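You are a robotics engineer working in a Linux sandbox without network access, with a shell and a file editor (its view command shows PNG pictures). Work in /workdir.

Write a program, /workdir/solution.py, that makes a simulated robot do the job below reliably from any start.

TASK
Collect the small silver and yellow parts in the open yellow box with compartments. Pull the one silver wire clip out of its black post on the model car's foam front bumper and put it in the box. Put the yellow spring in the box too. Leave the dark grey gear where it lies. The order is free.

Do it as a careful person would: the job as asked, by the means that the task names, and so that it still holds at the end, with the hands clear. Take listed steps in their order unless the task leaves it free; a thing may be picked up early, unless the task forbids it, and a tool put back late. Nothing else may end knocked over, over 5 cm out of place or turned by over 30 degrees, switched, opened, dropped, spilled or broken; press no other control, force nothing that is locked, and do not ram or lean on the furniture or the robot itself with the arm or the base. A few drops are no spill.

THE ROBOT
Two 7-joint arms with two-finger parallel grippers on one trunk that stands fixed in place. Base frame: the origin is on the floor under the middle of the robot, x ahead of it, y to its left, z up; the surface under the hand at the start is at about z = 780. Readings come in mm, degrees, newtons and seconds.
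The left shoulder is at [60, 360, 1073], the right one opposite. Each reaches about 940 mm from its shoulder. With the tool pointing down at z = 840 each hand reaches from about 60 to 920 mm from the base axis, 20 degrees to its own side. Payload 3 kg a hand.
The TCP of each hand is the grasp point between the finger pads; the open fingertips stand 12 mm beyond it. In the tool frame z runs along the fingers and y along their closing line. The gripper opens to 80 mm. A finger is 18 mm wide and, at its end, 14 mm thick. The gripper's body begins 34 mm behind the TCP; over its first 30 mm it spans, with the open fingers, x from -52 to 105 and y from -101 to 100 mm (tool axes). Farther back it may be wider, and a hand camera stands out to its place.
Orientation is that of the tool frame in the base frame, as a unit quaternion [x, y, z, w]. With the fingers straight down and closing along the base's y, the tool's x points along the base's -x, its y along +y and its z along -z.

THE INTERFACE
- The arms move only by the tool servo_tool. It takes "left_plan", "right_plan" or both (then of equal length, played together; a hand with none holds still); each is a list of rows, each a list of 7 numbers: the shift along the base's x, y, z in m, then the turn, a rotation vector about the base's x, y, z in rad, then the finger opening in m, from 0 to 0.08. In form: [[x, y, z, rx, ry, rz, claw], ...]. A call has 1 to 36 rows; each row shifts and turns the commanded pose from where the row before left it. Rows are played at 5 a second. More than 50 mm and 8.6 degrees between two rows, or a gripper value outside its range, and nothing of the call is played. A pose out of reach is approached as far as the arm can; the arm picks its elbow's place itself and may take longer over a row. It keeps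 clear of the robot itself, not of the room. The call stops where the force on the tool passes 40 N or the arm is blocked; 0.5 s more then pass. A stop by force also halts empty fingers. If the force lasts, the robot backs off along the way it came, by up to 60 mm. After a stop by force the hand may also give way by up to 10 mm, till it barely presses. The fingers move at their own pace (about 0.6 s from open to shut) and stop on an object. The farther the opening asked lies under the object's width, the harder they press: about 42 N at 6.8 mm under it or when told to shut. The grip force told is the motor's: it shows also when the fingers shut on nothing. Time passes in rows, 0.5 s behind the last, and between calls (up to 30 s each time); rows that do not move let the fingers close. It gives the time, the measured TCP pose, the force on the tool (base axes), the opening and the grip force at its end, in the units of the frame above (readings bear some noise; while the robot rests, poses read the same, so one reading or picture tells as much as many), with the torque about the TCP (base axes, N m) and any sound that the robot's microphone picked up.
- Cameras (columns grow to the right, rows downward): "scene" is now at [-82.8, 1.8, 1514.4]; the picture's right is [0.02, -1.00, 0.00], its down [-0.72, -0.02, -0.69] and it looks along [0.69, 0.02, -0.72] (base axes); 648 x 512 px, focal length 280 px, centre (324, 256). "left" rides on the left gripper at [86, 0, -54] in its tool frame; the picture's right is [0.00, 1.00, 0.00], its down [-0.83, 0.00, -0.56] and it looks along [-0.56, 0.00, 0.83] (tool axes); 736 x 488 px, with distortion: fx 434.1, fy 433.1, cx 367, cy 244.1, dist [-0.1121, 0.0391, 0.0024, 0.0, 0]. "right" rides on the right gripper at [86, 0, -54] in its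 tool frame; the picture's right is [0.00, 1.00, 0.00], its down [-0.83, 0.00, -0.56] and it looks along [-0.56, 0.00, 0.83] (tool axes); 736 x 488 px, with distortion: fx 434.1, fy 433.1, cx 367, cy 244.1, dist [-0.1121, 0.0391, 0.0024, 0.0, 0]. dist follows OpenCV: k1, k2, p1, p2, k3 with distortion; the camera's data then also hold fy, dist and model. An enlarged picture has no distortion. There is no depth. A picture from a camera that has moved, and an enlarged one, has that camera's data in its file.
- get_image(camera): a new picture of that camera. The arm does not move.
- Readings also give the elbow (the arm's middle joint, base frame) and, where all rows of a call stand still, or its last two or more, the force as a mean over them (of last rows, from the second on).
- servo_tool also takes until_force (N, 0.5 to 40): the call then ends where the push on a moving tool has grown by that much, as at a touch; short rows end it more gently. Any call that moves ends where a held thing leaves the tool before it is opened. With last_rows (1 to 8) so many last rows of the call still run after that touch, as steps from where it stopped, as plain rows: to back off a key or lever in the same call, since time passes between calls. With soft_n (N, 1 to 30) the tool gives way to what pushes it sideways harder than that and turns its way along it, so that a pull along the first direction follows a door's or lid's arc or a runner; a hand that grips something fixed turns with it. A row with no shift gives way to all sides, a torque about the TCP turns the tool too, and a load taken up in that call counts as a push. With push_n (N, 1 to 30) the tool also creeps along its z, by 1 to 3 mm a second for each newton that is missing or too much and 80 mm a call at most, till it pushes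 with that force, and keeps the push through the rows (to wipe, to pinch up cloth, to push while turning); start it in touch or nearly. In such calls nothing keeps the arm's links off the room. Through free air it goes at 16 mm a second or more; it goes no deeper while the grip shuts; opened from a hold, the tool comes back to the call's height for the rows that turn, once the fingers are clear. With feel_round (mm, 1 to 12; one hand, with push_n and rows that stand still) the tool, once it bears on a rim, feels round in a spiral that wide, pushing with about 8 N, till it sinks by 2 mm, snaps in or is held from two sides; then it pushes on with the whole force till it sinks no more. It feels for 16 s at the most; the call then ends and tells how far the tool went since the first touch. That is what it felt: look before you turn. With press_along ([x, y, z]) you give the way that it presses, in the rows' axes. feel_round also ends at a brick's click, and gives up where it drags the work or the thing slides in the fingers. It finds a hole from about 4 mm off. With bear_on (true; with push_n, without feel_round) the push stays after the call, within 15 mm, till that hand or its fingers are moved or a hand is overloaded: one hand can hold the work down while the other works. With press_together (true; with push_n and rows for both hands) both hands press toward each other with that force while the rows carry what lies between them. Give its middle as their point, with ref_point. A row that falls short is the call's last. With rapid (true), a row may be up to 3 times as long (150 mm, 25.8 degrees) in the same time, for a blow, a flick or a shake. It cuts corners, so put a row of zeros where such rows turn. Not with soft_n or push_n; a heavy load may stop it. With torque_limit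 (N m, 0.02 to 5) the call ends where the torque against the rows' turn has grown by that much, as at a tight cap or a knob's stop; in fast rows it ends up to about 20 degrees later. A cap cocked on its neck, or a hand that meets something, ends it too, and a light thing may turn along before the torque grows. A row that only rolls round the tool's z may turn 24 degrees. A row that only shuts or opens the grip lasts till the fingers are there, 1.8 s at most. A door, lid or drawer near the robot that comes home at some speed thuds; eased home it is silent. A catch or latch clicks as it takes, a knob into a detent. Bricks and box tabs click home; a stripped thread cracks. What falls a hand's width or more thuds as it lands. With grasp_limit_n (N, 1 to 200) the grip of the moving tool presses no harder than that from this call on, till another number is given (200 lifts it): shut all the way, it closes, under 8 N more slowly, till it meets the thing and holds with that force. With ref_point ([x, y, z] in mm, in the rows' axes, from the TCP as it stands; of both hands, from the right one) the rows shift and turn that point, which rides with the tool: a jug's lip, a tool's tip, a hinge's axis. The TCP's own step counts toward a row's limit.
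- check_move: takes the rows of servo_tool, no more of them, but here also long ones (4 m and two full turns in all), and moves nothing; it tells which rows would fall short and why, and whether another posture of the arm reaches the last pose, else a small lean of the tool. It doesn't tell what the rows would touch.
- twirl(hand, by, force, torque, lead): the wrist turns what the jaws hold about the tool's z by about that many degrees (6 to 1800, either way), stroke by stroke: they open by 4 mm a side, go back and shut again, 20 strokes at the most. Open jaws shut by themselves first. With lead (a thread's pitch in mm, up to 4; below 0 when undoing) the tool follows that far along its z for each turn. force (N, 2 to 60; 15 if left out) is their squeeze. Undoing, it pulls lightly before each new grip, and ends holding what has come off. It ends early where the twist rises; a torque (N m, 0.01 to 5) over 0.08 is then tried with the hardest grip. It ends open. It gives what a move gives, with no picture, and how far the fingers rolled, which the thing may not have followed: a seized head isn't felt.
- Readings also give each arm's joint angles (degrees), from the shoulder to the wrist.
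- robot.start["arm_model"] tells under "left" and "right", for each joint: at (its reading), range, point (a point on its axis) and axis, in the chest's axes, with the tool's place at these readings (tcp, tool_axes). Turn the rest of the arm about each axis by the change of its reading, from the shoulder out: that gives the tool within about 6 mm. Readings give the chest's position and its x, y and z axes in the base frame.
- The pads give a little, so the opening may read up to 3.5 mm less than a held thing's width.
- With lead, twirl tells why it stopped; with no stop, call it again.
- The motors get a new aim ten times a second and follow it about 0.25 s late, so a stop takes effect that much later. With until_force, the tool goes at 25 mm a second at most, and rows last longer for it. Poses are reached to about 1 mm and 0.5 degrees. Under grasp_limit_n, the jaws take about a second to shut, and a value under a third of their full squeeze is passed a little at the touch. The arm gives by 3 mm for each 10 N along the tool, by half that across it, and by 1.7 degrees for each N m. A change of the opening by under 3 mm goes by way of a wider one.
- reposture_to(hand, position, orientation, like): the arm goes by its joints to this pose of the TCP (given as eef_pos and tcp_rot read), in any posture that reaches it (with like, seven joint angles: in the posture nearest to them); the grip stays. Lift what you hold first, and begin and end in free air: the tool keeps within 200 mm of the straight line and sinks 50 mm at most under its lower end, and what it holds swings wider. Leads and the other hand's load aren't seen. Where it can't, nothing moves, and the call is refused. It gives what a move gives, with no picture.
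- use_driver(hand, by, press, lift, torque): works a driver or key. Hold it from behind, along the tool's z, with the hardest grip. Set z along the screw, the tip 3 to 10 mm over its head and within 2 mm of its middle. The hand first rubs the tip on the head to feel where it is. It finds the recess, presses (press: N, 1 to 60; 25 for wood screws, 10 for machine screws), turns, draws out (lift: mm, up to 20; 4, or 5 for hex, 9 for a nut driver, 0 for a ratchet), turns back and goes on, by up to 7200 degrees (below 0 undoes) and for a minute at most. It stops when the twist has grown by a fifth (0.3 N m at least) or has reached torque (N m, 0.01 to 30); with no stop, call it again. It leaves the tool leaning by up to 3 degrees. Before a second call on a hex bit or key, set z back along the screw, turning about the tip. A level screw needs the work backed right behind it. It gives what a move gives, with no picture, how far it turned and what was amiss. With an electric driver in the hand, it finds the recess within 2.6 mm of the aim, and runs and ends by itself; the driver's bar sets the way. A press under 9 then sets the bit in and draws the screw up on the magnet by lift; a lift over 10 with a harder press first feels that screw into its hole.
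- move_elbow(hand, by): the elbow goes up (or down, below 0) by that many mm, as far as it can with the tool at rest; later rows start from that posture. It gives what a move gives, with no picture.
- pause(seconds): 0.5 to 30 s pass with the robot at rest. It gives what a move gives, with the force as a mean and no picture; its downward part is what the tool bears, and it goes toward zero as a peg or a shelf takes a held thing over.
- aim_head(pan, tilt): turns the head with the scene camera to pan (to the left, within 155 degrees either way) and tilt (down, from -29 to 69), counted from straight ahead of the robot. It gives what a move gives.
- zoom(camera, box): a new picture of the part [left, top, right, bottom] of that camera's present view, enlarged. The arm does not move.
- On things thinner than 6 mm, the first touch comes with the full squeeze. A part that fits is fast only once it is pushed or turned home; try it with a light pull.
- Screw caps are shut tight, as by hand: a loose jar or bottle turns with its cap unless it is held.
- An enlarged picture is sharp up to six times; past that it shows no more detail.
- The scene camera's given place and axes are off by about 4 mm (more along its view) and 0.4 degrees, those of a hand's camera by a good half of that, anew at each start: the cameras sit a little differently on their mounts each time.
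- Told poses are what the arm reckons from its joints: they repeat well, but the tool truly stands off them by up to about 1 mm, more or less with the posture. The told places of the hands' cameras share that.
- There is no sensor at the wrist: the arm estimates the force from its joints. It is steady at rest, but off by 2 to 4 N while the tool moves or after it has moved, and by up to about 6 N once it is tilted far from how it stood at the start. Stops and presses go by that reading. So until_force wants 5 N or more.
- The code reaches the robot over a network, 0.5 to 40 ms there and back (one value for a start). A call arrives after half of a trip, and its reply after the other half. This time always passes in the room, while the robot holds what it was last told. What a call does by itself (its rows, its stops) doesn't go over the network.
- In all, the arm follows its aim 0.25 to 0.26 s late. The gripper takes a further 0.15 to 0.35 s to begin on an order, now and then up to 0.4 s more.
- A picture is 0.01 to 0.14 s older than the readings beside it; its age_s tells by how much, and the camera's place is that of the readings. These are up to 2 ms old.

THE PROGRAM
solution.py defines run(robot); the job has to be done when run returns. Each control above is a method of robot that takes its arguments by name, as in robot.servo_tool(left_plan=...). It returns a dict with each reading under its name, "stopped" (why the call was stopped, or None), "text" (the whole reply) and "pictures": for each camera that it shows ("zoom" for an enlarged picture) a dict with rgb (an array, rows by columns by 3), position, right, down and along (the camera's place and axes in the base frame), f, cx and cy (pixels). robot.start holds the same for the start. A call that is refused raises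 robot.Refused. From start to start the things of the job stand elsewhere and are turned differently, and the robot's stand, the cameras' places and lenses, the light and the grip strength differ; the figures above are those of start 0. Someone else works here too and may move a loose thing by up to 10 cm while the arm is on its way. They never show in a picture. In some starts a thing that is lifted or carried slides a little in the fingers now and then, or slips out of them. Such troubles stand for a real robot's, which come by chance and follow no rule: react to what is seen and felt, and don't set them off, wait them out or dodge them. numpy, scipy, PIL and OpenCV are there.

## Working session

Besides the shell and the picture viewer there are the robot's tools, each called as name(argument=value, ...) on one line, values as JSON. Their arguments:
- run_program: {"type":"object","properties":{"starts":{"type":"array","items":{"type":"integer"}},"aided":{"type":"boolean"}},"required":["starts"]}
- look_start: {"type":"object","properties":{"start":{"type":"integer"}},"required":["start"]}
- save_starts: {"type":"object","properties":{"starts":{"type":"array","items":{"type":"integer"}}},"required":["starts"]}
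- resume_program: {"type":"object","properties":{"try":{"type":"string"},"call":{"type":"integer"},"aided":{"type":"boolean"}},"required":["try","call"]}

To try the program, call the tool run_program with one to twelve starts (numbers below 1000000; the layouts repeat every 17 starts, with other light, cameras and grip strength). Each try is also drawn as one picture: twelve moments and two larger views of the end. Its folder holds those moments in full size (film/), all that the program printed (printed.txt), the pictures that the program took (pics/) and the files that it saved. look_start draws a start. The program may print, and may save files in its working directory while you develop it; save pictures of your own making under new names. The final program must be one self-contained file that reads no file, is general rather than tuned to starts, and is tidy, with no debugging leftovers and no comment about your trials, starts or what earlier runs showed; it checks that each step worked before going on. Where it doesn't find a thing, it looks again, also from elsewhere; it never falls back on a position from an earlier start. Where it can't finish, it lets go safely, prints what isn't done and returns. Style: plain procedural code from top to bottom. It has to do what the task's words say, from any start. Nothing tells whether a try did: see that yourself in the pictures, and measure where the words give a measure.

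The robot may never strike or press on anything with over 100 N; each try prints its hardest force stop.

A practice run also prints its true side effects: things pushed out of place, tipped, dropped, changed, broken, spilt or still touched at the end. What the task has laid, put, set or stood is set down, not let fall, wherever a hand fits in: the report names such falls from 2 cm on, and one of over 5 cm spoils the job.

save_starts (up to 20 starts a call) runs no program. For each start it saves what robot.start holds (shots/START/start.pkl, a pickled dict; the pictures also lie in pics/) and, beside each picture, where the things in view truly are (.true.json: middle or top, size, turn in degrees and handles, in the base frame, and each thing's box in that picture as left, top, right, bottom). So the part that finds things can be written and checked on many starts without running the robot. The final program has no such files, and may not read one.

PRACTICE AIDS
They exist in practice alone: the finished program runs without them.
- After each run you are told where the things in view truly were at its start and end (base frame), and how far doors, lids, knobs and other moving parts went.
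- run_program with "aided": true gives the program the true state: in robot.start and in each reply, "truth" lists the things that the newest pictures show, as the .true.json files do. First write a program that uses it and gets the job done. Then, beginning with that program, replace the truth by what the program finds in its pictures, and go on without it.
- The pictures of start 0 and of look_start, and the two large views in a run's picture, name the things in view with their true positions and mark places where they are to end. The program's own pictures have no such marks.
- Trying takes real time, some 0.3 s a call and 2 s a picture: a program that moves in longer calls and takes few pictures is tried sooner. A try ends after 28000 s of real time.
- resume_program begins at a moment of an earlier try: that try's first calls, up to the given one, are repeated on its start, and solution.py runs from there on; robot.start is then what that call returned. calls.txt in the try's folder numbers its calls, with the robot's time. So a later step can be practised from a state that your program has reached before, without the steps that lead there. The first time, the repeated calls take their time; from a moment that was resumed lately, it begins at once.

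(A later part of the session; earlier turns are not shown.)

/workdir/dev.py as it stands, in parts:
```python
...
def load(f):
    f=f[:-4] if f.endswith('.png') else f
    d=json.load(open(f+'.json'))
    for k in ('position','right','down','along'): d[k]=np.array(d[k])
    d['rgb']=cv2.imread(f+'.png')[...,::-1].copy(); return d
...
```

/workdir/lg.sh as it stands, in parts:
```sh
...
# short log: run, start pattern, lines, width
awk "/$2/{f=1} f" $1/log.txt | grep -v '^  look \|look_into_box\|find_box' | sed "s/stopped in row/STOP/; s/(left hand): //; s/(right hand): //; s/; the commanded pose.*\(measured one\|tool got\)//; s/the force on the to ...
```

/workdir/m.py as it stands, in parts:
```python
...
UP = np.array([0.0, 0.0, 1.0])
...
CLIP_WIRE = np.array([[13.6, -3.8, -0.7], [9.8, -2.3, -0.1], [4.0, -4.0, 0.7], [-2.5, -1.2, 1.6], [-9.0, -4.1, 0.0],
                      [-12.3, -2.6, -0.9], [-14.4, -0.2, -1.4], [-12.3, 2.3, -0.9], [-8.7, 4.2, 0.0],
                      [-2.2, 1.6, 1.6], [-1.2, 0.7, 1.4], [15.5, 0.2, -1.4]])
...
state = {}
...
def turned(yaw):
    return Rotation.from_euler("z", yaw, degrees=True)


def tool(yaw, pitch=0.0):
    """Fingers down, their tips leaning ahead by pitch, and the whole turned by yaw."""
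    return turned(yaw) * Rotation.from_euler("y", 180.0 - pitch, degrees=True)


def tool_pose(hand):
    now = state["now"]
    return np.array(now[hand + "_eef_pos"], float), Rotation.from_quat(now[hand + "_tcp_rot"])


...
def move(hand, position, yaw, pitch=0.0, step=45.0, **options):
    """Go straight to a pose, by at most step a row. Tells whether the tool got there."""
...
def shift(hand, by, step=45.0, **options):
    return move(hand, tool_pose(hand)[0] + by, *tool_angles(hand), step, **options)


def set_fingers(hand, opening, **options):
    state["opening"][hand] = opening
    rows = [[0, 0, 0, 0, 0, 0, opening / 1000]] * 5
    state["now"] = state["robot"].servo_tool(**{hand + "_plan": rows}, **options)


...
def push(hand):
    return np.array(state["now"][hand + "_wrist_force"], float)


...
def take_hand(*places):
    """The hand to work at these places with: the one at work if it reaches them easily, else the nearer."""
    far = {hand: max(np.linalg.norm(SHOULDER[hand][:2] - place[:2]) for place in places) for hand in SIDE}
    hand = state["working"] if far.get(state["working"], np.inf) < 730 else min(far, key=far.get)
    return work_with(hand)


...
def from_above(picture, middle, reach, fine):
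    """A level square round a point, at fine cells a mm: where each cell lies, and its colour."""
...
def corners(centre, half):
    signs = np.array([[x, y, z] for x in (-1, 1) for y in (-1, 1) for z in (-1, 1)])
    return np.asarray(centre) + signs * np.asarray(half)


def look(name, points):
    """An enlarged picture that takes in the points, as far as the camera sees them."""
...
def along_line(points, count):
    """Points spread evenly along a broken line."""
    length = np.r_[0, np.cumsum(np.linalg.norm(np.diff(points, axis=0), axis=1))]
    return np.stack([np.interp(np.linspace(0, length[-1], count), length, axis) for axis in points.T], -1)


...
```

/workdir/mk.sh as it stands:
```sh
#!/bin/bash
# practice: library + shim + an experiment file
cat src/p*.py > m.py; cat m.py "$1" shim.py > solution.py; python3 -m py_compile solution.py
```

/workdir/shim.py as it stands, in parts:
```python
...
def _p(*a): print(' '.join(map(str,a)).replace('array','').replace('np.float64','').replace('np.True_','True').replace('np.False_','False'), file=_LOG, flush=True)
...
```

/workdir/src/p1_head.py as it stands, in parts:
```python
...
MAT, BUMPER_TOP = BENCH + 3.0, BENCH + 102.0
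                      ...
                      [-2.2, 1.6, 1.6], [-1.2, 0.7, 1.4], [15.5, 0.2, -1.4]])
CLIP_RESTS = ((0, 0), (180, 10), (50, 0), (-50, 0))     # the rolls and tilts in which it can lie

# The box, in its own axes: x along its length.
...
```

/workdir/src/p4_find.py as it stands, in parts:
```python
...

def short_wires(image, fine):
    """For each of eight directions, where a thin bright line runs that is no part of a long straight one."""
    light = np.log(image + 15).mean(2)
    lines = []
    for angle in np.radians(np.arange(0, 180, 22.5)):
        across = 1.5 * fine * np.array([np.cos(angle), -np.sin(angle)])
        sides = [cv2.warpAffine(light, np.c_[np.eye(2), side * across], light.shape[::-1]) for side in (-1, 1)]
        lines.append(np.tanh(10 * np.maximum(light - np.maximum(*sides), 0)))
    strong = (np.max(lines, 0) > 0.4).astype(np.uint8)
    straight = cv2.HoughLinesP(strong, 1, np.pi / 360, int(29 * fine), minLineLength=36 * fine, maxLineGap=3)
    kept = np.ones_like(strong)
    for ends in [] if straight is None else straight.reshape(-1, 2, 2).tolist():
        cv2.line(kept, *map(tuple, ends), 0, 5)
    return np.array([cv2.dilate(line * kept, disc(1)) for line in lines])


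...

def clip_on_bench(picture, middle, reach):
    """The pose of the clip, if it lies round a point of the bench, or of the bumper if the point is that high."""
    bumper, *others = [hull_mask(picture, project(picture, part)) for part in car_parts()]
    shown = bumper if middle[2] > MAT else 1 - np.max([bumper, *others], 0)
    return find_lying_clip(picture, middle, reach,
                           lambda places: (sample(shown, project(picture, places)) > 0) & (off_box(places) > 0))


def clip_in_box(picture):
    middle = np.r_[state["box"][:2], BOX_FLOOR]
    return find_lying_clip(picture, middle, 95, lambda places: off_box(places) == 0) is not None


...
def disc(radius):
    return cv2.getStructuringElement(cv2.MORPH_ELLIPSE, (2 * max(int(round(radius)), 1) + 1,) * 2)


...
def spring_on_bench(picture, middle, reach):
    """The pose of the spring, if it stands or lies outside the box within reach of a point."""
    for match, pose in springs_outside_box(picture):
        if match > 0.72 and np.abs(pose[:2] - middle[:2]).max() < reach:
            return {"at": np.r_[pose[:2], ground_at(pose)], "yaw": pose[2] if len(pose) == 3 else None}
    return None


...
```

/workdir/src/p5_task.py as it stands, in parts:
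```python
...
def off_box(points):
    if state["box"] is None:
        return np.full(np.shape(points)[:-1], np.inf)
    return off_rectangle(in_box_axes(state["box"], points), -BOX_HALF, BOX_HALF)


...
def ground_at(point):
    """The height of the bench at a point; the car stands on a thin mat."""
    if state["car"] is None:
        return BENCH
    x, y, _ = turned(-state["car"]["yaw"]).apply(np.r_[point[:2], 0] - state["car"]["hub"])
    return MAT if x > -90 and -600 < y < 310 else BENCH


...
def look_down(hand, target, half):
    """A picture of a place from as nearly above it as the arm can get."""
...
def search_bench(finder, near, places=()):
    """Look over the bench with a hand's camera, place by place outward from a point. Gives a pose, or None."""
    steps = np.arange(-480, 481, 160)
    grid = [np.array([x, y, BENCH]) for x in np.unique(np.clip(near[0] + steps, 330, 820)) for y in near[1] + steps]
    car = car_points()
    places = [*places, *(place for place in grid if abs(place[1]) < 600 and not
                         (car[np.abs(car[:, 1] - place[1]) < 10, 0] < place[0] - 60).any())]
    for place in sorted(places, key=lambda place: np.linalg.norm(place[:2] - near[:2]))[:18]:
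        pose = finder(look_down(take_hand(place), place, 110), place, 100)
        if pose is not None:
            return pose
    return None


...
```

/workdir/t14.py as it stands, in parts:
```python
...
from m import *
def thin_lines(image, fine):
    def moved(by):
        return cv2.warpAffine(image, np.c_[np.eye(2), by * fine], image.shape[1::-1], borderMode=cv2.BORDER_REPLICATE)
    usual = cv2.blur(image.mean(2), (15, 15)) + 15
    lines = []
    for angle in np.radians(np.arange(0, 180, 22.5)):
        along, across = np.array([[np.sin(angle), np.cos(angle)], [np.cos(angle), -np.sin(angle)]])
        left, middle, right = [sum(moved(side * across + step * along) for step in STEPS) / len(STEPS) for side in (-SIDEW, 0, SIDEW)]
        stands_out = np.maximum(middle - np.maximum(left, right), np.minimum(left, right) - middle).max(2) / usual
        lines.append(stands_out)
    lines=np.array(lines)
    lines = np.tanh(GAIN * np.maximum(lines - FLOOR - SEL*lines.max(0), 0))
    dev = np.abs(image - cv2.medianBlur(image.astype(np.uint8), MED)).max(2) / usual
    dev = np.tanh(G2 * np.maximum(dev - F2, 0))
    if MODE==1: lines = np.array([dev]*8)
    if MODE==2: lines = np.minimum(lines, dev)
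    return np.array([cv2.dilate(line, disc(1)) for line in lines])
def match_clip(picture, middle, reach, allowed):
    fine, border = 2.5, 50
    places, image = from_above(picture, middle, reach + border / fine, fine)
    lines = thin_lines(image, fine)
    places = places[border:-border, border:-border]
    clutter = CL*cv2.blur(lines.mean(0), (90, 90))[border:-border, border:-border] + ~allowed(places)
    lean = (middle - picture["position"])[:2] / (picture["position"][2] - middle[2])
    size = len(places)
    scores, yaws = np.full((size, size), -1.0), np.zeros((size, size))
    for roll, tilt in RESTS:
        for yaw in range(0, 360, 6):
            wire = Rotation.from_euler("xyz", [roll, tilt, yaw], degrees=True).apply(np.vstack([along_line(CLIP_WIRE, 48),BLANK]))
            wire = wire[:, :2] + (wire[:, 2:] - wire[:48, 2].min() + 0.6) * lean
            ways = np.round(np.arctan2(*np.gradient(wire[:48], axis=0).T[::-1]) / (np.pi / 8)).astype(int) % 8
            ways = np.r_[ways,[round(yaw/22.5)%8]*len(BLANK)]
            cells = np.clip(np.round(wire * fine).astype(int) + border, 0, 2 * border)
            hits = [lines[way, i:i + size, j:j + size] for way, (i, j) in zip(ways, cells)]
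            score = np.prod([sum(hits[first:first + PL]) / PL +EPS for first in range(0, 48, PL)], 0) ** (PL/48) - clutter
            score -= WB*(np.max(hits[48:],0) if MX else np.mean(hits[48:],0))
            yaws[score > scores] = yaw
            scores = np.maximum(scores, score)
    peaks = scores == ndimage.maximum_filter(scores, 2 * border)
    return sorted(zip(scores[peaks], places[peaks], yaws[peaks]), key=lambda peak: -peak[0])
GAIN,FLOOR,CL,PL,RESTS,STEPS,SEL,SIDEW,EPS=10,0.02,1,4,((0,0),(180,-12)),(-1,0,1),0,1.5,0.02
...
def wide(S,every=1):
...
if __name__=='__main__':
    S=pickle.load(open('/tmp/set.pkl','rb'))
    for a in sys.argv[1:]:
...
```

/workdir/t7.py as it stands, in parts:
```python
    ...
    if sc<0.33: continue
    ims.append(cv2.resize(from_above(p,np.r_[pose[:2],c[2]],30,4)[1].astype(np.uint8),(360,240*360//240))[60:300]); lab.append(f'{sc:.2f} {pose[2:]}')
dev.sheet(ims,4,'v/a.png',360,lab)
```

```bash
cd /workdir && (python3 t14.py "WB=0;MODE=0;PL=1;EPS=0.05" "WB=0;MODE=0;PL=1;EPS=0.02;GAIN=15"  "WB=0.3;MODE=0;PL=1;EPS=0.02;GAIN=15" > /tmp/a0 &  python3 t14.py "WB=0;MODE=1;PL=1;EPS=0.03;G2=15" "WB=0;MODE=2;PL=1;EPS=0.03;G2=15;GAIN=15"  "WB=0;MODE=0;PL=1;EPS=0.02;GAIN=15;FLOOR=0.035" > /tmp/a1; wait); cat /tmp/a0 /tmp/a1
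```

```text
WB=0;MODE=0;PL=1;EPS=0.05 
 close P [0.52, 0.52, 0.52, 0.54, 0.54, 0.55, 0.55, 0.6, 0.62, 0.82, 0.85, 0.85] 0.91  N [0.49, 0.35, 0.32, 0.32, 0.23]
 wide P 39 [(0.64, 0, '020_start19', 58), (0.65, 0, '009_start4', 39), (0.68, 0, '009_start9', 45), (0.68, 0, '020_start20', 45), (0.7, 0, '020_start27', 44)] 0.89 ranks [ 0 39] 
  N [(0.69, '020_start18', 85), (0.68, '020_start25', 110), (0.68, '009_start7', 45), (0.67, '009_start5', 45)] 0.57
WB=0;MODE=0;PL=1;EPS=0.02;GAIN=15 
 close P [0.47, 0.49, 0.51, 0.51, 0.52, 0.52, 0.56, 0.62, 0.65, 0.83, 0.83, 0.84] 0.87  N [0.47, 0.25, 0.24, 0.23, 0.17]
 wide P 39 [(0.61, 0, '020_start19', 58), (0.63, 0, '009_start4', 39), (0.68, 0, '009_start9', 45), (0.68, 1, '020_start20', 45), (0.71, 0, '020_start22', 45)] 0.86 ranks [ 0 38  1] 
  N [(0.73, '020_start18', 85), (0.72, '009_start7', 45), (0.72, '009_start5', 45), (0.71, '020_start25', 110)] 0.61
WB=0.3;MODE=0;PL=1;EPS=0.02;GAIN=15 
 close P [0.4, 0.47, 0.48, 0.49, 0.51, 0.51, 0.52, 0.56, 0.59, 0.79, 0.81, 0.81] 0.86  N [0.35, 0.23, 0.21, 0.2, 0.17]
 wide P 39 [(0.47, 0, '009_start4', 39), (0.59, 0, '020_start19', 58), (0.6, 0, '009_start9', 45), (0.68, 0, '020_start20', 45), (0.7, 0, '020_start22', 45)] 0.83 ranks [ 0 39] 
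  N [(0.59, '020_start18', 85), (0.57, '009_start10', 45), (0.56, '015_start13', 44), (0.56, '009_start7', 45)] 0.44
WB=0;MODE=1;PL=1;EPS=0.03;G2=15 
 close P [0.62, 0.65, 0.66, 0.66, 0.67, 0.67, 0.67, 0.72, 0.72, 0.76, 0.76, 0.76] 0.8  N [0.51, 0.3, 0.27, 0.26, 0.25]
 wide P 39 [(0.51, 5, '009_start4', 39), (0.66, 0, '020_start19', 58), (0.67, 0, '020_start20', 45), (0.68, 0, '018_start0', 44), (0.69, 1, '009_start1', 39)] 0.76 ranks [ 0 37  1  0  0  0  1] 
  N [(0.74, '020_start25', 110), (0.71, '009_start7', 45), (0.7, '009_start1', 39), (0.69, '020_start25', 70)] 0.65
WB=0;MODE=2;PL=1;EPS=0.03;G2=15;GAIN=15 
 close P [0.47, 0.5, 0.5, 0.5, 0.5, 0.52, 0.54, 0.56, 0.58, 0.84, 0.85, 0.86] 0.89  N [0.42, 0.28, 0.26, 0.26, 0.18]
 wide P 39 [(0.63, 0, '020_start19', 58), (0.64, 1, '020_start20', 45), (0.65, 0, '009_start4', 39), (0.65, 0, '009_start9', 45), (0.71, 0, '020_start22', 45)] 0.87 ranks [ 0 38  1] 
  N [(0.72, '020_start25', 110), (0.72, '020_start18', 85), (0.69, '009_start7', 45), (0.67, '009_start5', 45)] 0.58
WB=0;MODE=0;PL=1;EPS=0.02;GAIN=15;FLOOR=0.035 
 close P [0.43, 0.44, 0.44, 0.45, 0.46, 0.47, 0.47, 0.5, 0.58, 0.81, 0.84, 0.86] 0.89  N [0.42, 0.24, 0.22, 0.22, 0.13]
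 wide P 39 [(0.56, 1, '020_start20', 45), (0.6, 0, '020_start19', 58), (0.63, 0, '009_start4', 39), (0.63, 0, '009_start9', 45), (0.68, 0, '020_start22', 45)] 0.88 ranks [ 0 38  1] 
  N [(0.68, '009_start7', 45), (0.67, '020_start18', 85), (0.66, '020_start25', 110), (0.66, '018_start1', 44)] 0.54
```

```bash
cd /workdir && cat > t15.py <<'EOF'
import pickle,dev,t14
from t14 import *
t14.WB=0.3;t14.MODE=0;t14.PL=1;t14.EPS=0.02;t14.GAIN=15
S=pickle.load(open('/tmp/set.pkl','rb'))
ims=[]
for r,k in (('020_start18',85),('009_start10',45),('015_start13',44),('009_start7',45),('009_start4',39)):
    s=[s for s in S if s['run'][5:]==r and s['k']==k][0]
    sc,mid,yaw=match_clip(s['p'],s['mid'],100,lambda q:(np.linalg.norm(q[...,:2]-s['c'][:2],axis=-1)>25)^(k==39))[0]
    pl,im=from_above(s['p'],mid,25,2.5)
    ln=t14.thin_lines(im,2.5)[round(yaw/22.5)%8]
    a=cv2.resize(np.vstack([im.astype(np.uint8),np.dstack([(ln*255).astype(np.uint8)]*3)]),None,fx=2.4,fy=2.4)
    w=turned(yaw).apply(along_line(CLIP_WIRE,48))
    for q in w:
        for o in (0,302): cv2.circle(a,(int((q[1]+25)*6),o+int((q[0]+25)*6)),1,(255,0,0),-1)
    cv2.putText(a,f'{sc:.2f}',(3,14),0,0.5,(255,0,255),1)
    ims.append(a)
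a=np.hstack(ims); cv2.imwrite('v/a.png',a[...,::-1])
EOF
python3 t15.py
```

```text
(no output)
```

View /workdir/v/a.png

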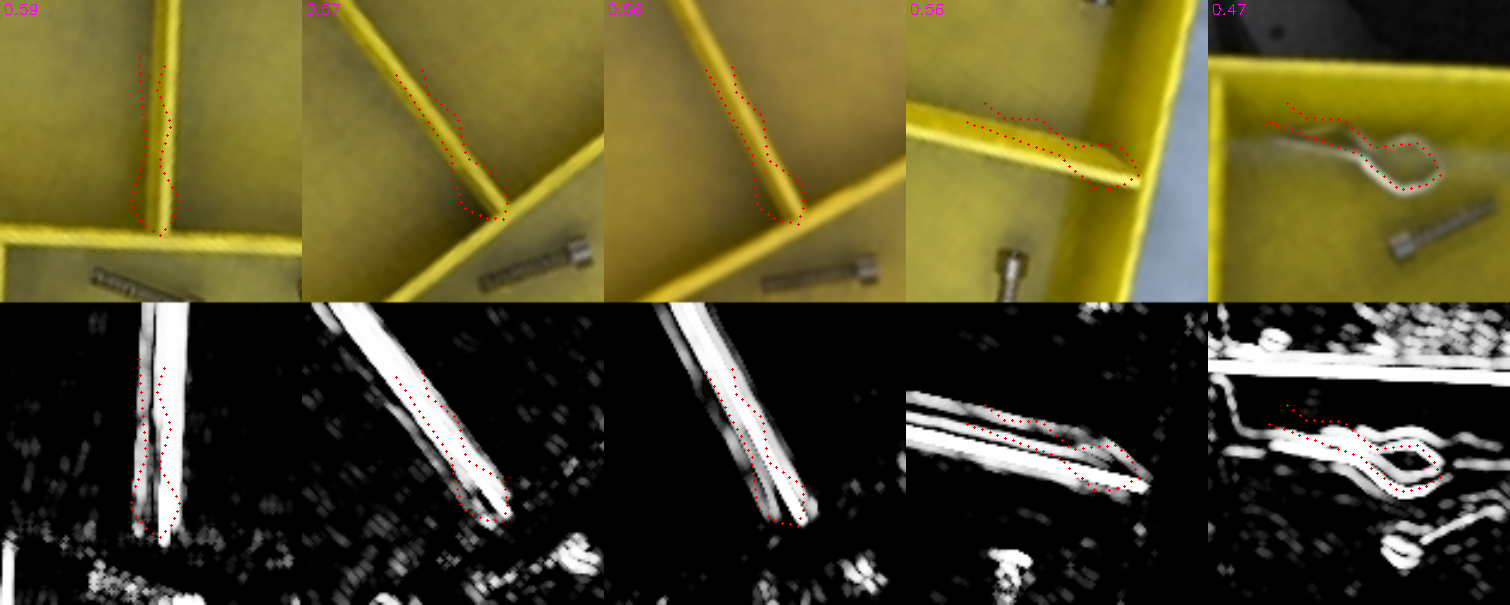

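```bash
cd /workdir && B='BLANK=[[-8.5,0,0]]+[[x,y,-1] for x in (-19,20) for y in (-3,-1.5,0,1.5)]'; (python3 t14.py "MODE=0;WB=0.3;$B" "WB=0.3;GAIN=15;FLOOR=0.03" "PL=1;EPS=0.08" > /tmp/a0 &  python3 t14.py "MODE=0;WB=0.4;$B" "WB=0.7;MX=0" "PL=1;EPS=0.08;GAIN=15;FLOOR=0.03" > /tmp/a1; wait); cat /tmp/a0 /tmp/a1
```

```text
MODE=0;WB=0.3;BLANK=[[-8.5,0,0]]+[[x,y,-1] for x in (-19,20) for y in (-3,-1.5,0,1.5)] 
 close P [0.37, 0.52, 0.54, 0.59, 0.59, 0.59, 0.6, 0.6, 0.62, 0.76, 0.78, 0.8] 0.85  N [0.32, 0.32, 0.32, 0.23, 0.22]
 wide P 39 [(0.5, 1, '009_start4', 39), (0.64, 0, '009_start9', 45), (0.65, 0, '020_start19', 58), (0.69, 0, '020_start20', 45), (0.69, 0, '020_start27', 44)] 0.83 ranks [ 0 38  1] 
  N [(0.54, '019_start0', 54), (0.52, '009_start1', 39), (0.51, '018_start1', 44), (0.51, '009_start5', 45)] 0.42
WB=0.3;GAIN=15;FLOOR=0.03 
 close P [0.39, 0.56, 0.58, 0.61, 0.62, 0.62, 0.63, 0.63, 0.65, 0.82, 0.83, 0.84] 0.87  N [0.34, 0.33, 0.33, 0.25, 0.23]
 wide P 39 [(0.53, 1, '009_start4', 39), (0.7, 0, '020_start20', 45), (0.71, 0, '009_start9', 45), (0.72, 0, '020_start19', 58), (0.75, 0, '020_start27', 44)] 0.87 ranks [ 0 38  1] 
  N [(0.59, '019_start0', 54), (0.57, '018_start1', 44), (0.56, '015_start16', 46), (0.56, '009_start4', 39)] 0.47
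PL=1;EPS=0.08 
 close P [0.4, 0.54, 0.57, 0.59, 0.59, 0.59, 0.6, 0.6, 0.65, 0.88, 0.88, 0.88] 0.93  N [0.39, 0.38, 0.37, 0.28, 0.24]
 wide P 39 [(0.52, 0, '009_start4', 39), (0.68, 0, '009_start9', 45), (0.71, 0, '020_start19', 58), (0.71, 0, '020_start20', 45), (0.78, 0, '020_start22', 45)] 0.92 ranks [ 0 39] 
  N [(0.56, '019_start0', 54), (0.53, '008_start3', 45), (0.51, '020_start24', 44), (0.51, '018_start1', 44)] 0.43
MODE=0;WB=0.4;BLANK=[[-8.5,0,0]]+[[x,y,-1] for x in (-19,20) for y in (-3,-1.5,0,1.5)] 
 close P [0.3, 0.5, 0.52, 0.59, 0.59, 0.59, 0.6, 0.6, 0.62, 0.75, 0.77, 0.8] 0.85  N [0.32, 0.32, 0.32, 0.23, 0.22]
 wide P 39 [(0.47, 1, '009_start4', 39), (0.64, 0, '009_start9', 45), (0.64, 0, '020_start19', 58), (0.69, 0, '020_start20', 45), (0.69, 0, '020_start27', 44)] 0.83 ranks [ 0 38  1] 
  N [(0.54, '019_start0', 54), (0.51, '009_start1', 39), (0.5, '009_start5', 45), (0.5, '008_start3', 45)] 0.42
WB=0.7;MX=0 
 close P [0.5, 0.56, 0.57, 0.59, 0.59, 0.59, 0.6, 0.6, 0.63, 0.79, 0.81, 0.82] 0.87  N [0.36, 0.32, 0.32, 0.32, 0.23]
 wide P 39 [(0.55, 0, '009_start4', 39), (0.68, 0, '020_start19', 58), (0.69, 0, '009_start9', 45), (0.69, 0, '020_start20', 45), (0.69, 0, '020_start27', 44)] 0.85 ranks [ 0 39] 
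  N [(0.56, '009_start1', 39), (0.55, '019_start0', 54), (0.54, '018_start1', 44), (0.53, '020_start18', 85)] 0.45
PL=1;EPS=0.08;GAIN=15;FLOOR=0.03 
 close P [0.45, 0.55, 0.57, 0.59, 0.59, 0.59, 0.6, 0.6, 0.65, 0.88, 0.9, 0.9] 0.94  N [0.39, 0.38, 0.37, 0.32, 0.28]
 wide P 39 [(0.56, 0, '009_start4', 39), (0.71, 0, '009_start9', 45), (0.71, 0, '020_start20', 45), (0.72, 0, '020_start19', 58), (0.78, 0, '020_start22', 45)] 0.93 ranks [ 0 39] 
  N [(0.59, '018_start1', 44), (0.57, '019_start0', 54), (0.56, '020_start18', 85), (0.55, '009_start7', 45)] 0.47
```

```bash
cd /workdir && cp -r src src_v3 && python3 - <<'EOF'
p='src/p4_find.py'; s=open(p).read()
a=s.index('def short_wires'); b=s.index('def clip_on_bench')
s=s[:a]+'''def thin_lines(image, fine):
    """For each of eight directions, where a thin line runs that is brighter or darker than both its sides."""
    def moved(by):
        return cv2.warpAffine(image, np.c_[np.eye(2), by * fine], image.shape[1::-1], borderMode=cv2.BORDER_REPLICATE)

    brightness = cv2.blur(image.mean(2), (15, 15)) + 15
    lines = []
    for angle in np.radians(np.arange(0, 180, 22.5)):
        along, across = np.array([[np.sin(angle), np.cos(angle)], [np.cos(angle), -np.sin(angle)]])
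        left, middle, right = [np.mean([moved(side * across + step * along) for step in (-1, 0, 1)], 0)
                               for side in (-1.5, 0, 1.5)]
        stands_out = np.maximum(middle - np.maximum(left, right), np.minimum(left, right) - middle).max(2)
        lines.append(cv2.dilate(np.tanh(15 * np.maximum(stands_out / brightness - 0.03, 0)), disc(1)))
    return np.array(lines)


def match_clip(picture, middle, reach, allowed):
    """The likeliest places of a lying clip within reach of a point and where allowed(places) is true.

    Each is (score, point on the ground, yaw), the best first.
    """
    fine, border = 2.5, 55
    places, image = from_above(picture, middle, reach + border / fine, fine)
    places = places[border:-border, border:-border]
    lines = thin_lines(image, fine)
    evidence = np.log(lines + 0.08)
    clutter = cv2.blur(lines.mean(0), (90, 90))[border:-border, border:-border] + ~allowed(places)
    lean = (middle - picture["position"])[:2] / (picture["position"][2] - middle[2])
    size, count = len(places), 48
    shape = np.vstack([along_line(CLIP_WIRE, count), CLIP_BLANKS])
    scores, yaws = np.full((size, size), -1.0), np.zeros((size, size))
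    for (roll, tilt), yaw in product(CLIP_RESTS, range(0, 360, 6)):
        points = Rotation.from_euler("xyz", [roll, tilt, yaw], degrees=True).apply(shape)
        points = points[:, :2] + (points[:, 2:] - points[:count, 2].min() + 0.6) * lean
        ways = np.round(np.arctan2(*np.gradient(points[:count], axis=0).T[::-1]) / (np.pi / 8)).astype(int) % 8
        cells = np.clip(np.round(points * fine).astype(int) + border, 0, 2 * border)
        wire = sum(evidence[way, i:i + size, j:j + size] for way, (i, j) in zip(ways, cells))
        stray = np.max([lines[round(yaw / 22.5) % 8, i:i + size, j:j + size] for i, j in cells[count:]], 0)
        score = np.exp(wire / count) - 0.3 * stray - clutter
        yaws[score > scores] = yaw
        scores = np.maximum(scores, score)
    peaks = scores == ndimage.maximum_filter(scores, 2 * border)
    return sorted(zip(scores[peaks], places[peaks], yaws[peaks]), key=lambda peak: -peak[0])


def find_lying_clip(picture, middle, reach, allowed):
    """The pose of the clip, where a likely place also matches it in the closest view, or None."""
    found = []
    for score, place, _ in match_clip(picture, middle, reach, allowed)[:3]:
        if score > 0.4 and not any(pose["match"] > SURE for pose in found):
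            close = look(picture["camera"], corners(place, [24, 24, 3]))
            place[2] = middle[2] if middle[2] > MAT else ground_at(place)
            score, place, yaw = match_clip(close, place, 8, allowed)[0]
            if score > 0.46:
                found.append({"at": place, "yaw": yaw, "match": score})
    return max(found, key=lambda pose: pose["match"], default=None)


'''+s[b:]
s=s.replace('''    return find_lying_clip(picture, middle, 95, lambda places: off_box(places) == 0) is not None
''','''    pose = find_lying_clip(picture, middle, 95, lambda places: off_box(places) == 0)
    return pose is not None and pose["match"] > SURE
''')
s=s.replace('''            return {"at": np.r_[pose[:2], ground_at(pose)], "yaw": pose[2] if len(pose) == 3 else None}''',
'''            return {"at": np.r_[pose[:2], ground_at(pose)], "yaw": pose[2] if len(pose) == 3 else None, "match": match}''')
open(p,'w').write(s)
p='src/p1_head.py'; s=open(p).read()
s=s.replace('''CLIP_RESTS = ((0, 0), (180, 10), (50, 0), (-50, 0))     # the rolls and tilts in which it can lie
''','''# Where it shows no wire: inside its loop and beyond its ends.
CLIP_BLANKS = np.array([[-8.5, 0, 0]] + [[x, y, -1] for x in (-19, 20) for y in (-3, -1.5, 0, 1.5)])
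CLIP_RESTS = ((0, 0), (180, -12))       # the rolls and tilts in which it can lie
SURE = 0.65                             # a match of shapes that leaves no doubt
''')
open(p,'w').write(s)
p='src/p5_task.py'; s=open(p).read()
s=s.replace('''    for place in sorted(places, key=lambda place: np.linalg.norm(place[:2] - near[:2]))[:18]:
        pose = finder(look_down(take_hand(place), place, 110), place, 100)
        if pose is not None:
            return pose
    return None
''','''    best = None
    for place in sorted(places, key=lambda place: np.linalg.norm(place[:2] - near[:2]))[:18]:
        pose = finder(look_down(take_hand(place), place, 110), place, 100)
        if pose is not None and (best is None or pose["match"] > best["match"]):
            best = pose
            if best["match"] > SURE:
                break
    return best
''')
open(p,'w').write(s)
EOF
./build.sh && python3 - <<'EOF'
import pickle,t14,m,time
S=pickle.load(open('/tmp/set.pkl','rb'))
t14.match_clip=m.match_clip
t=time.time(); P,N=t14.close(S); print([p[0] for p in P[:14]],[p[0] for p in N[:5]]); P,N=t14.wide(S); print(P[:4],N[:4],time.time()-t)
EOF
```

```text
[0.4, 0.54, 0.57, 0.59, 0.59, 0.59, 0.6, 0.6, 0.65, 0.88, 0.88, 0.88, 0.9, 0.91] [0.39, 0.38, 0.37, 0.28, 0.24]
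[(0.52, 0, '009_start4', 39), (0.68, 0, '009_start9', 45), (0.71, 0, '020_start19', 58), (0.71, 0, '020_start20', 45)] [(0.56, '019_start0', 54), (0.53, '008_start3', 45), (0.51, '020_start24', 44), (0.51, '018_start1', 44)] 45.91420269012451
```

```bash
cd /workdir && sed -n '74,80p' runs/019_start2/calls.txt | cut -c1-160; cat > e_drag.py <<'EOF'
def true_of(name): return np.array(_T[name][0])
def run(robot):
    state.update(robot=robot, now=robot.start, mount={}, mount_error={}, yaw={'left':0.,'right':0.}, opening={'left':21.,'right':80.}, car=None, box=None, pan=None, working='left', holder=None)
    h='left'; set_fingers(h,0,grasp_limit_n=10)
    home=np.array([655.,205,783])
    for pitch,d,force in ((22,3,5),(22,0,5),(22,6,8),(0,0,5),(0,0,10),(22,-4,5),(10,5,5),(22,3,3)):
        c=true_of('body clip'); c[2]=783
        yaw=-36
        low=tool(yaw,pitch).apply([9*np.sign(pitch),0,12])
        at=c-turned(yaw).apply([d,0,0])-low
        move(h,at+70*UP,yaw,pitch); move(h,at+12*UP,yaw,pitch,10)
        f0=push(h)
        state["now"]=robot.servo_tool(left_plan=[[0,0,0,0,0,0,0.]]*8,push_n=force,press_along=[0,0,-1])
        _p('RES down',tool_pose(h)[0]-at,push(h)-f0,state['now']['stopped'])
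        way=home-c; way=way/np.linalg.norm(way)*30
        p0=tool_pose(h)[0]
        state["now"]=robot.servo_tool(left_plan=[[way[0]/8000,way[1]/8000,0,0,0,0,0.]]*8,push_n=force,press_along=[0,0,-1])
        _p('RES drag',tool_pose(h)[0]-p0,push(h)-f0,state['now']['stopped'])
        shift(h,60*UP,15)
        _p('RES',pitch,d,force,'way',way,'moved',true_of('body clip')-c,_T['body clip'][1:3])
EOF
./mk.sh e_drag.py
```

```text
74 97.8 s servo_tool
75 100.5 s servo_tool
76 100.5 s check_move
77 101.7 s servo_tool
78 104.4 s servo_tool
79 105.4 s pause
80 105.4 s zoom
```

resume_program(try="019_start2", call=77, aided=true)

```text
start 2: the program ran to its end; ended at 182 s after 41 calls; force stops 1, the hardest at 40 N; side effects: none; picture: runs/021_start2/film.png
truly, at the start (base frame, mm): front left body pad middle [790.0, 137.0, 922.0], turned to -0.0 degrees (shut -12.0, open 12.0); body clip middle [786.0, 137.0, 912.0], turned -90.0 degrees; parts tray middle [407.0, 228.0, 795.0], turned -42.0 degrees; shock spring middle [520.0, -160.0, 802.0], turned -90.0 degrees; rear left body pad middle [750.0, -334.0, 955.0], turned to -0.0 degrees (shut -12.0, open 12.0); rear left wheel nut middle [700.0, -276.0, 880.0], turned -90.0 degrees; rear left wheel hub middle [711.0, -276.0, 880.0], turned to 0.0 degrees (shut 0.0, open 360.0); rear left wheel middle [722.0, -276.0, 880.0], turned -90.0 degrees; black battery plug middle [788.0, -104.0, 888.0], turned -90.0 degrees; rear left tyre warmer middle [721.0, -276.0, 879.0], turned -90.0 degrees; black battery lead middle [836.0, -81.0, 923.0]; left battery strap middle [803.0, -165.0, 881.0], turned to -0.0 degrees (shut 0.0, open 100.0); battery pack middle [803.0, -170.0, 867.0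], turned -90.0 degrees; motor fan rotor middle [779.0, -50.0, 876.0], turned to 0.0 degrees (shut 0.0, open 360.0); red battery lead middle [875.0, -93.0, 911.0]; front left wheel nut middle [700.0, 54.0, 880.0], turned -90.0 degrees
truly, at the end (base frame, mm): front left body pad middle [775.0, 137.0, 922.0], turned to 0.4 degrees (shut -12.0, open 12.0); body clip middle [686.0, 167.0, 787.0], turned 53.0 degrees; parts tray middle [407.0, 228.0, 795.0], turned -42.0 degrees; shock spring middle [520.0, -160.0, 802.0], turned -90.0 degrees; plastic shaving middle [776.0, 171.0, 784.0], turned -140.0 degrees; front left wheel nut middle [693.0, 47.0, 880.0], turned -85.0 degrees; front left wheel hub middle [704.0, 48.0, 880.0], turned to -7.0 degrees (shut 0.0, open 360.0); front left wheel middle [715.0, 49.0, 880.0], turned -85.0 degrees; front left tyre warmer middle [714.0, 48.0, 879.0], turned -85.0 degrees; front left steering knuckle middle [725.0, 50.0, 882.0], turned to -0.0 degrees (shut -18.0, open 18.0); dusting brush middle [730.0, 340.0, 791.0], turned -4.0 degrees; middle body pad middle [844.0, 56.0, 943.0], turned to -0.0 degrees (shut -4.0, open 44.0); motor fan rotor middle [781.0, -50.0, 876.0], turned to 0.1 degrees (shut 0.0, open 360.0); sponge middle [710.0, 460.0, 796.0]; front left warmer lead middle [840.0, -23.0, 788.0]; model race car middle [852.0, -90.0, 949.0], turned -85.0 degrees
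truly, parts that move: front left body pad turns from -12 (shut) to 12 (open) degrees: -0 at the start, -0 to 0.4 on the way, 0.4 at the end; rear left body pad turns from -12 (shut) to 12 (open) degrees: -0 at the start, -0 to -0 on the way, -0 at the end; rear left wheel hub turns from 0 (shut) to 360 (open) degrees: 0 at the start, 0 to 0 on the way, 0 at the end; left battery strap turns from 0 (shut) to 100 (open) degrees: -0 at the start, -0 to -0 on the way, -0 at the end; motor fan rotor turns from 0 (shut) to 360 (open) degrees: 0 at the start, 0 to 0.1 on the way, 0.1 at the end; front left wheel hub turns from 0 (shut) to 360 (open) degrees: -0 at the start, -7.5 to 0.7 on the way, -7 at the end; front left steering knuckle turns from -18 (shut) to 18 (open) degrees: 0 at the start, 0 to 0 on the way, -0 at the end; middle body pad turns from -4 (shut) to 44 (open) degrees: -0 at the start, -0 to -0 on the way, -0 at the end
```

```bash
cd /workdir && sed -i "s/home=np.array(\[655.,205,783\])/home=np.array([690.,200,783]); move(h,np.array([680.,210,900]),0,0)/; s/'left':21./'left':0./" e_drag.py && ./mk.sh e_drag.py
```

```text
(no output)
```

resume_program(try="020_start18", call=31, aided=true)

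```text
start 18: the program ran to its end; ended at 121 s after 42 calls; force stops 3, the hardest at 40 N; side effects: none; picture: runs/022_start18/film.png
truly, at the start (base frame, mm): front left body pad middle [840.0, 87.0, 922.0], turned to -0.0 degrees (shut -12.0, open 12.0); body clip middle [836.0, 87.0, 912.0], turned -90.0 degrees; parts tray middle [479.0, 201.0, 795.0], turned 88.0 degrees; shock spring middle [570.0, -210.0, 802.0], turned -90.0 degrees; rear left wheel nut middle [750.0, -326.0, 880.0], turned -90.0 degrees; rear left wheel hub middle [761.0, -326.0, 880.0], turned to 0.0 degrees (shut 0.0, open 360.0); rear left wheel middle [772.0, -326.0, 880.0], turned -90.0 degrees; rear left tyre warmer middle [771.0, -326.0, 879.0], turned -90.0 degrees; pinion gear middle [510.0, -310.0, 787.0], turned -90.0 degrees; black battery plug middle [838.0, -154.0, 888.0], turned -90.0 degrees; left battery strap middle [853.0, -215.0, 881.0], turned to -0.0 degrees (shut 0.0, open 100.0); motor fan rotor middle [829.0, -100.0, 876.0], turned to 0.0 degrees (shut 0.0, open 360.0); front left wheel nut middle [750.0, 4.0, 880.0], turned -90.0 degrees; battery pack middle [853.0, -220.0, 867.0], turned -90.0 degrees; front left wheel hub middle [762.0, 4.0, 880.0], turned to -0.0 degrees (shut 0.0, open 360.0); socket screw middle [507.0, 172.0, 786.0], turned 154.0 degrees
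truly, at the end (base frame, mm): parts tray middle [479.0, 201.0, 795.0], turned 88.0 degrees; shock spring middle [570.0, -210.0, 802.0], turned -90.0 degrees; dusting brush middle [766.0, 285.0, 791.0], turned -3.0 degrees; socket screw middle [507.0, 172.0, 786.0], turned 154.0 degrees; front left wheel nut middle [742.0, -1.0, 880.0], turned -89.0 degrees; front left wheel hub middle [753.0, 0.0, 880.0], turned to 0.0 degrees (shut 0.0, open 360.0); front left wheel middle [764.0, 0.0, 880.0], turned -89.0 degrees; front left tyre warmer middle [763.0, 0.0, 879.0], turned -89.0 degrees; front left steering knuckle middle [774.0, 0.0, 882.0], turned to 0.0 degrees (shut -18.0, open 18.0); sponge middle [760.0, 410.0, 796.0]; front right body pad middle [951.0, 85.0, 922.0], turned to -0.0 degrees (shut -12.0, open 12.0); motor fan rotor middle [823.0, -103.0, 876.0], turned to -0.0 degrees (shut 0.0, open 360.0); battery pack middle [870.0, 489.0, 791.0], turned -90.0 degrees; front left warmer lead middle [888.0, -71.0, 787.0]; model race car middle [890.0, -149.0, 949.0], turned -89.0 degrees; charger start button middle [986.0, 421.0, 832.0], slid to -0.0 (shut 0.0, open 2.0)
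truly, parts that move: front left body pad turns from -12 (shut) to 12 (open) degrees: -0 at the start, -0 to 2.6 on the way, 2.6 at the end; rear left wheel hub turns from 0 (shut) to 360 (open) degrees: 0 at the start, 0 to 0 on the way, 0 at the end; left battery strap turns from 0 (shut) to 100 (open) degrees: -0 at the start, -0 to -0 on the way, -0 at the end; motor fan rotor turns from 0 (shut) to 360 (open) degrees: 0 at the start, 0 to 0 on the way, -0 at the end; front left wheel hub turns from 0 (shut) to 360 (open) degrees: -0 at the start, -0 to -0 on the way, 0 at the end; front left steering knuckle turns from -18 (shut) to 18 (open) degrees: 0 at the start, 0 to 0 on the way, 0 at the end; middle body pad turns from -4 (shut) to 44 (open) degrees: -0 at the start, -0 to -0 on the way, -0 at the end; front right body pad turns from -12 (shut) to 12 (open) degrees: -0 at the start, -0 to -0 on the way, -0 at the end
```

```bash
cd /workdir && grep RES runs/022*/log.txt | cut -c1-200
```

```text
RES down [-0.1  0.4  2.9] [-3.7  2.   4.9] None
RES drag [-25.2  -7.4  -2.2] [5.1 3.1 7.1] None
RES 22 3 5 way [-28.7  -8.7   0. ] moved [ 0. -1.  4.] (145.0, 112)
RES down [ 1.2 -0.1  1.8] [-1.2  1.2  6.2] None
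RES drag [-26.3  -7.3   0.1] [ 7.6 -0.3  7.6] None
RES 22 0 5 way [-28.9  -8.1   0. ] moved [-22.   0.   1.] (136.0, 95)
RES down [0.6 0.1 0.5] [-3.3  1.1  7.8] None
RES drag [-1.8 -0.6  1.3] [-0.9 -0.8 -0.5] stopped in row 3 (left hand): the force on the tool passed its limit at 40 N (the readings are from after the stop); the commanded pose is now the measured o
RES 22 6 8 way [-26.  -14.9   0. ] moved [-10.  -4.   4.] (122.0, 112)
RES down [ 0.3 -1.3  4. ] [-0.1 -0.3  5.8] None
RES drag [-21.6 -15.3  -2.4] [6.9 3.1 7.2] None
RES 0 0 5 way [-24.3 -17.6   0. ] moved [-7. -6.  4.] (123.0, 112)
RES down [ 0.2 -0.2  3.2] [-3.8  1.2  9.8] None
RES drag [-22.6 -11.3  -1.5] [7.6 5.  9.8] None
RES 0 0 10 way [-26.8 -13.4   0. ] moved [-9. -3.  4.] (132.0, 112)
RES down [-0.8 -0.4  0.5] [-0.1 -1.4  3.8] None
RES drag [6.  1.7 0.2] [ 1.6 -1.6 -2. ] stopped in row 4 (left hand): the force on the tool passed its limit at 40 N (the readings are from after the stop); the commanded pose is now the measured one
RES 22 -4 5 way [29.4  5.9  0. ] moved [0. 1. 4.] (136.0, 112)
RES down [ 0.2 -0.1  2.8] [-2.6  0.3  6. ] None
RES drag [23.2  0.7 -2.4] [-0.3  0.  -1.2] stopped in row 8 (left hand): the force on the tool passed its limit at 40 N (the readings are from after the stop); the commanded pose is now the measured o
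RES 10 5 5 way [30.  0.  0.] moved [10. -1.  4.] (132.0, 112)
RES down [0.8 0.5 2.9] [-1.7 -0.6  3.6] None
RES drag [-28.6   4.7  -2.4] [ 6.2 -2.1  5.7] None
RES 22 3 3 way [-29.4   5.9   0. ] moved [-1.  0.  4.] (127.0, 112)
```

```bash
cd /workdir && grep -v '^  look\|match_clip' runs/019_start3/log.txt | awk '/kind: \(180, -42\)/{n++} n==1' | sed "s/stopped in row/STOP/; s/(left hand): //; s/the force on the tool changed by as much as was asked/touch/; s/'//g; s/  */ /g" | cut -c1-260 | head -20;  grep -n "180, -42" runs/019_start3/log.txt | head -3 | cut -c1-300
```

```text
160:  plan_grasp -> {'position': ([815.9, 159.6, 896.3]), 'yaw': (-228.00000000000003), 'pitch': -42, 'opening': (69.0), 'square': False, 'kind': (180, -42), 'tips': 0, 'lead': ([-30.6,  73.9,   9. ]), 'way_out': ([-30.6,  73.9,   0. ])} 2.6s
173:RES pick left [(0, 0), (285, 22), (315, 22), (180, -42)] False 19.9 [ 69.8  89.5 884. ]
222:RES pick left [(0, 0), (285, 22), (315, 22), (180, -42)] False 19.9 [ 69.8  89.5 884. ]
```

```bash
cd /workdir && sed -n '160,174p' runs/019_start3/log.txt | sed "s/stopped in row/STOP/; s/(left hand): //; s/the force on the tool changed by as much as was asked/touch/; s/'//g; s/  */ /g" | cut -c1-260; sed -n '175,222p' runs/019_start3/log.txt | grep plan_grasp | cut -c1-200
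```

```text
 plan_grasp -> {position: ([815.9, 159.6, 896.3]), yaw: (-228.00000000000003), pitch: -42, opening: (69.0), square: False, kind: (180, -42), tips: 0, lead: ([-30.6, 73.9, 9. ]), way_out: ([-30.6, 73.9, 0. ])} 2.6s
#160 t178.7 l n5 [775.6, 143.1, 1105.4] F [0.8, -0.4, 0.0] w 68.6 0.1 q7 1.6 
#161 t186.4 l n36 [785.0, 225.2, 968.7] F [-0.8, -2.3, -0.5] w 68.6 0.1 q7 -180.9 
#162 t188.5 l n8 [785.8, 233.4, 954.7] F [-1.6, 0.3, 0.9] w 68.6 0.1 q7 -200.7 
#163 t191.7 l n13 [786.0, 233.2, 906.1] F [-1.6, -2.2, -0.4] w 68.6 0.1 q7 -198.9 
#164 t196.2 l n20 [815.3, 159.2, 905.7] F [-2.6, -0.2, -0.7] w 68.6 0.1 q7 -194.6 
#165 t197.6 l n4 [815.5, 159.9, 897.8] F [-1.8, -1.8, 0.8] w 68.6 0.0 q7 -194.8 STOP 4 touch; the commanded pose now lies on the rows line, as far along as the tool got 
#166 t203.5 l n5 [815.6, 159.4, 898.1] F [-0.9, -0.6, 0.3] w 0.0 0.0 q7 -194.8 {body clip: ([818.0, 143.0, 884.0], 180.0, 81, [876.0, 891.0])}
#167 t204.2 l n1 [815.3, 159.6, 901.6] F [-0.5, -2.2, -2.6] w 0.0 0.1 q7 -194.6 
#168 t208.0 l n16 [785.2, 232.7, 900.4] F [-0.6, -2.0, 1.5] w 0.0 0.0 q7 -198.7 
#169 t212.7 l n21 [785.4, 232.6, 799.6] F [-1.9, -1.7, -1.0] w 0.0 0.1 q7 -199.9 
#170 t214.6 l n5 [785.4, 232.7, 799.4] F [-1.6, -2.4, -0.8] w 19.9 0.1 q7 -199.9 
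#171 t216.8 l n8 [785.5, 232.6, 874.8] F [-1.9, -3.3, -1.4] w 19.9 0.1 q7 -198.8 
RES pick left [(0, 0), (285, 22), (315, 22), (180, -42)] False 19.9 [ 69.8 89.5 884. ]
 check left hand would fall short: row 8, 9, 10, 11 (row 8: the arm is stretched; short by 12.0 mm and 18.0 degrees; no clear posture reaches the last pose f
  plan_grasp -> None 14.4s
```

```bash
cd /workdir && for s in 17 18 19 20 21 22 23 24 25 26 27 28; do echo "== $s"; grep '^#' runs/020_start$s/log.txt | grep -o "^#[0-9]* t[0-9.]* . \|w [0-9.]* \|'shock spring': ([^)]*)\|'parts tray': ([^)]*)\|left the tool" | tr '\n' ' ' | sed 's/#/\n#/g' | grep 'spring\|tray\|left the' | sed "s/'//g; s/\.0//g; s/, \[[0-9]*, [0-9]*\])//" | head -$([ $s = 23 ] && echo 14 || echo 2); done
```

```text
== 17
#70 t94.3 r  w 20.2  shock spring: ([470, -110, 803], -89, 0 
#71 t95.7 r  w 20.2  shock spring: ([469, -110, 854], -89, 1 
== 18
#31 t42.3 l  w 0  w 9  left the tool 
#111 t126.7 r  w 22.1  shock spring: ([570, -210, 803], -91, 0 
== 19
#32 t42.7 l  w 0  w 6  left the tool 
#311 t196.7 r  w 20.2  shock spring: ([519, -159, 803], -96, 0 
== 20
#71 t96.6 r  w 20.4  shock spring: ([571, -159, 803], -99, 1 
#72 t97.9 r  w 20.4  shock spring: ([571, -159, 855], -99, 1 
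== 21
#71 t99 r  w 20.2  shock spring: ([520, -110, 803], -91, 0 
#72 t100.3 r  w 20.2  shock spring: ([520, -111, 854], -91, 1 
== 22
#71 t103.2 r  w 20.3  shock spring: ([519, -160, 803], -97, 0 
#72 t104.5 r  w 20.3  shock spring: ([518, -160, 854], -97, 0 
== 23
#72 t95 r  w 22  shock spring: ([520, -210, 803], -90, 0 
#73 t97 r  w 0  w 4  left the tool shock spring: ([506, -173, 790], -160, 90 
#98 t129 r  w 22.9  shock spring: ([507, -172, 790], -160, 90 
#99 t130.7 r  w 22.9  shock spring: ([506, -172, 867], -159, 90 
#101 t133.1 r  w 22.9  shock spring: ([387, -148, 867], -142, 90 
#104 t135.3 r  w 22.9  shock spring: ([386, -147, 836], -143, 90 
#105 t137.6 r  w 22.9  shock spring: ([387, -149, 800], -143, 90 
#106 t139.7 r  w 27.9  shock spring: ([388, -149, 797], -131, 82 
== 24
#70 t91.8 r  w 20.4  shock spring: ([520, -159, 803], -97, 1 
#71 t93.1 r  w 20.4  shock spring: ([520, -160, 854], -97, 1 
== 25
#34 t49.8 l  w 1  w 20  left the tool 
#136 t164.9 r  w 20.3  shock spring: ([520, -161, 803], -97, 0 
== 26
#70 t93.9 l  w 22.7  shock spring: ([470, -110, 803], -90, 0 
#71 t95.2 l  w 22.7  shock spring: ([469, -110, 854], -90, 1 
== 27
#70 t89.7 r  w 21.8  shock spring: ([520, -210, 803], -91, 0 
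#71 t91.1 r  w 21.8  shock spring: ([520, -210, 854], -91, 0 
== 28
#34 t48.1 l  w 0  w 21  left the tool 
#154 t157.4 l  w 22.8  shock spring: ([520, -160, 803], -90, 0 
```

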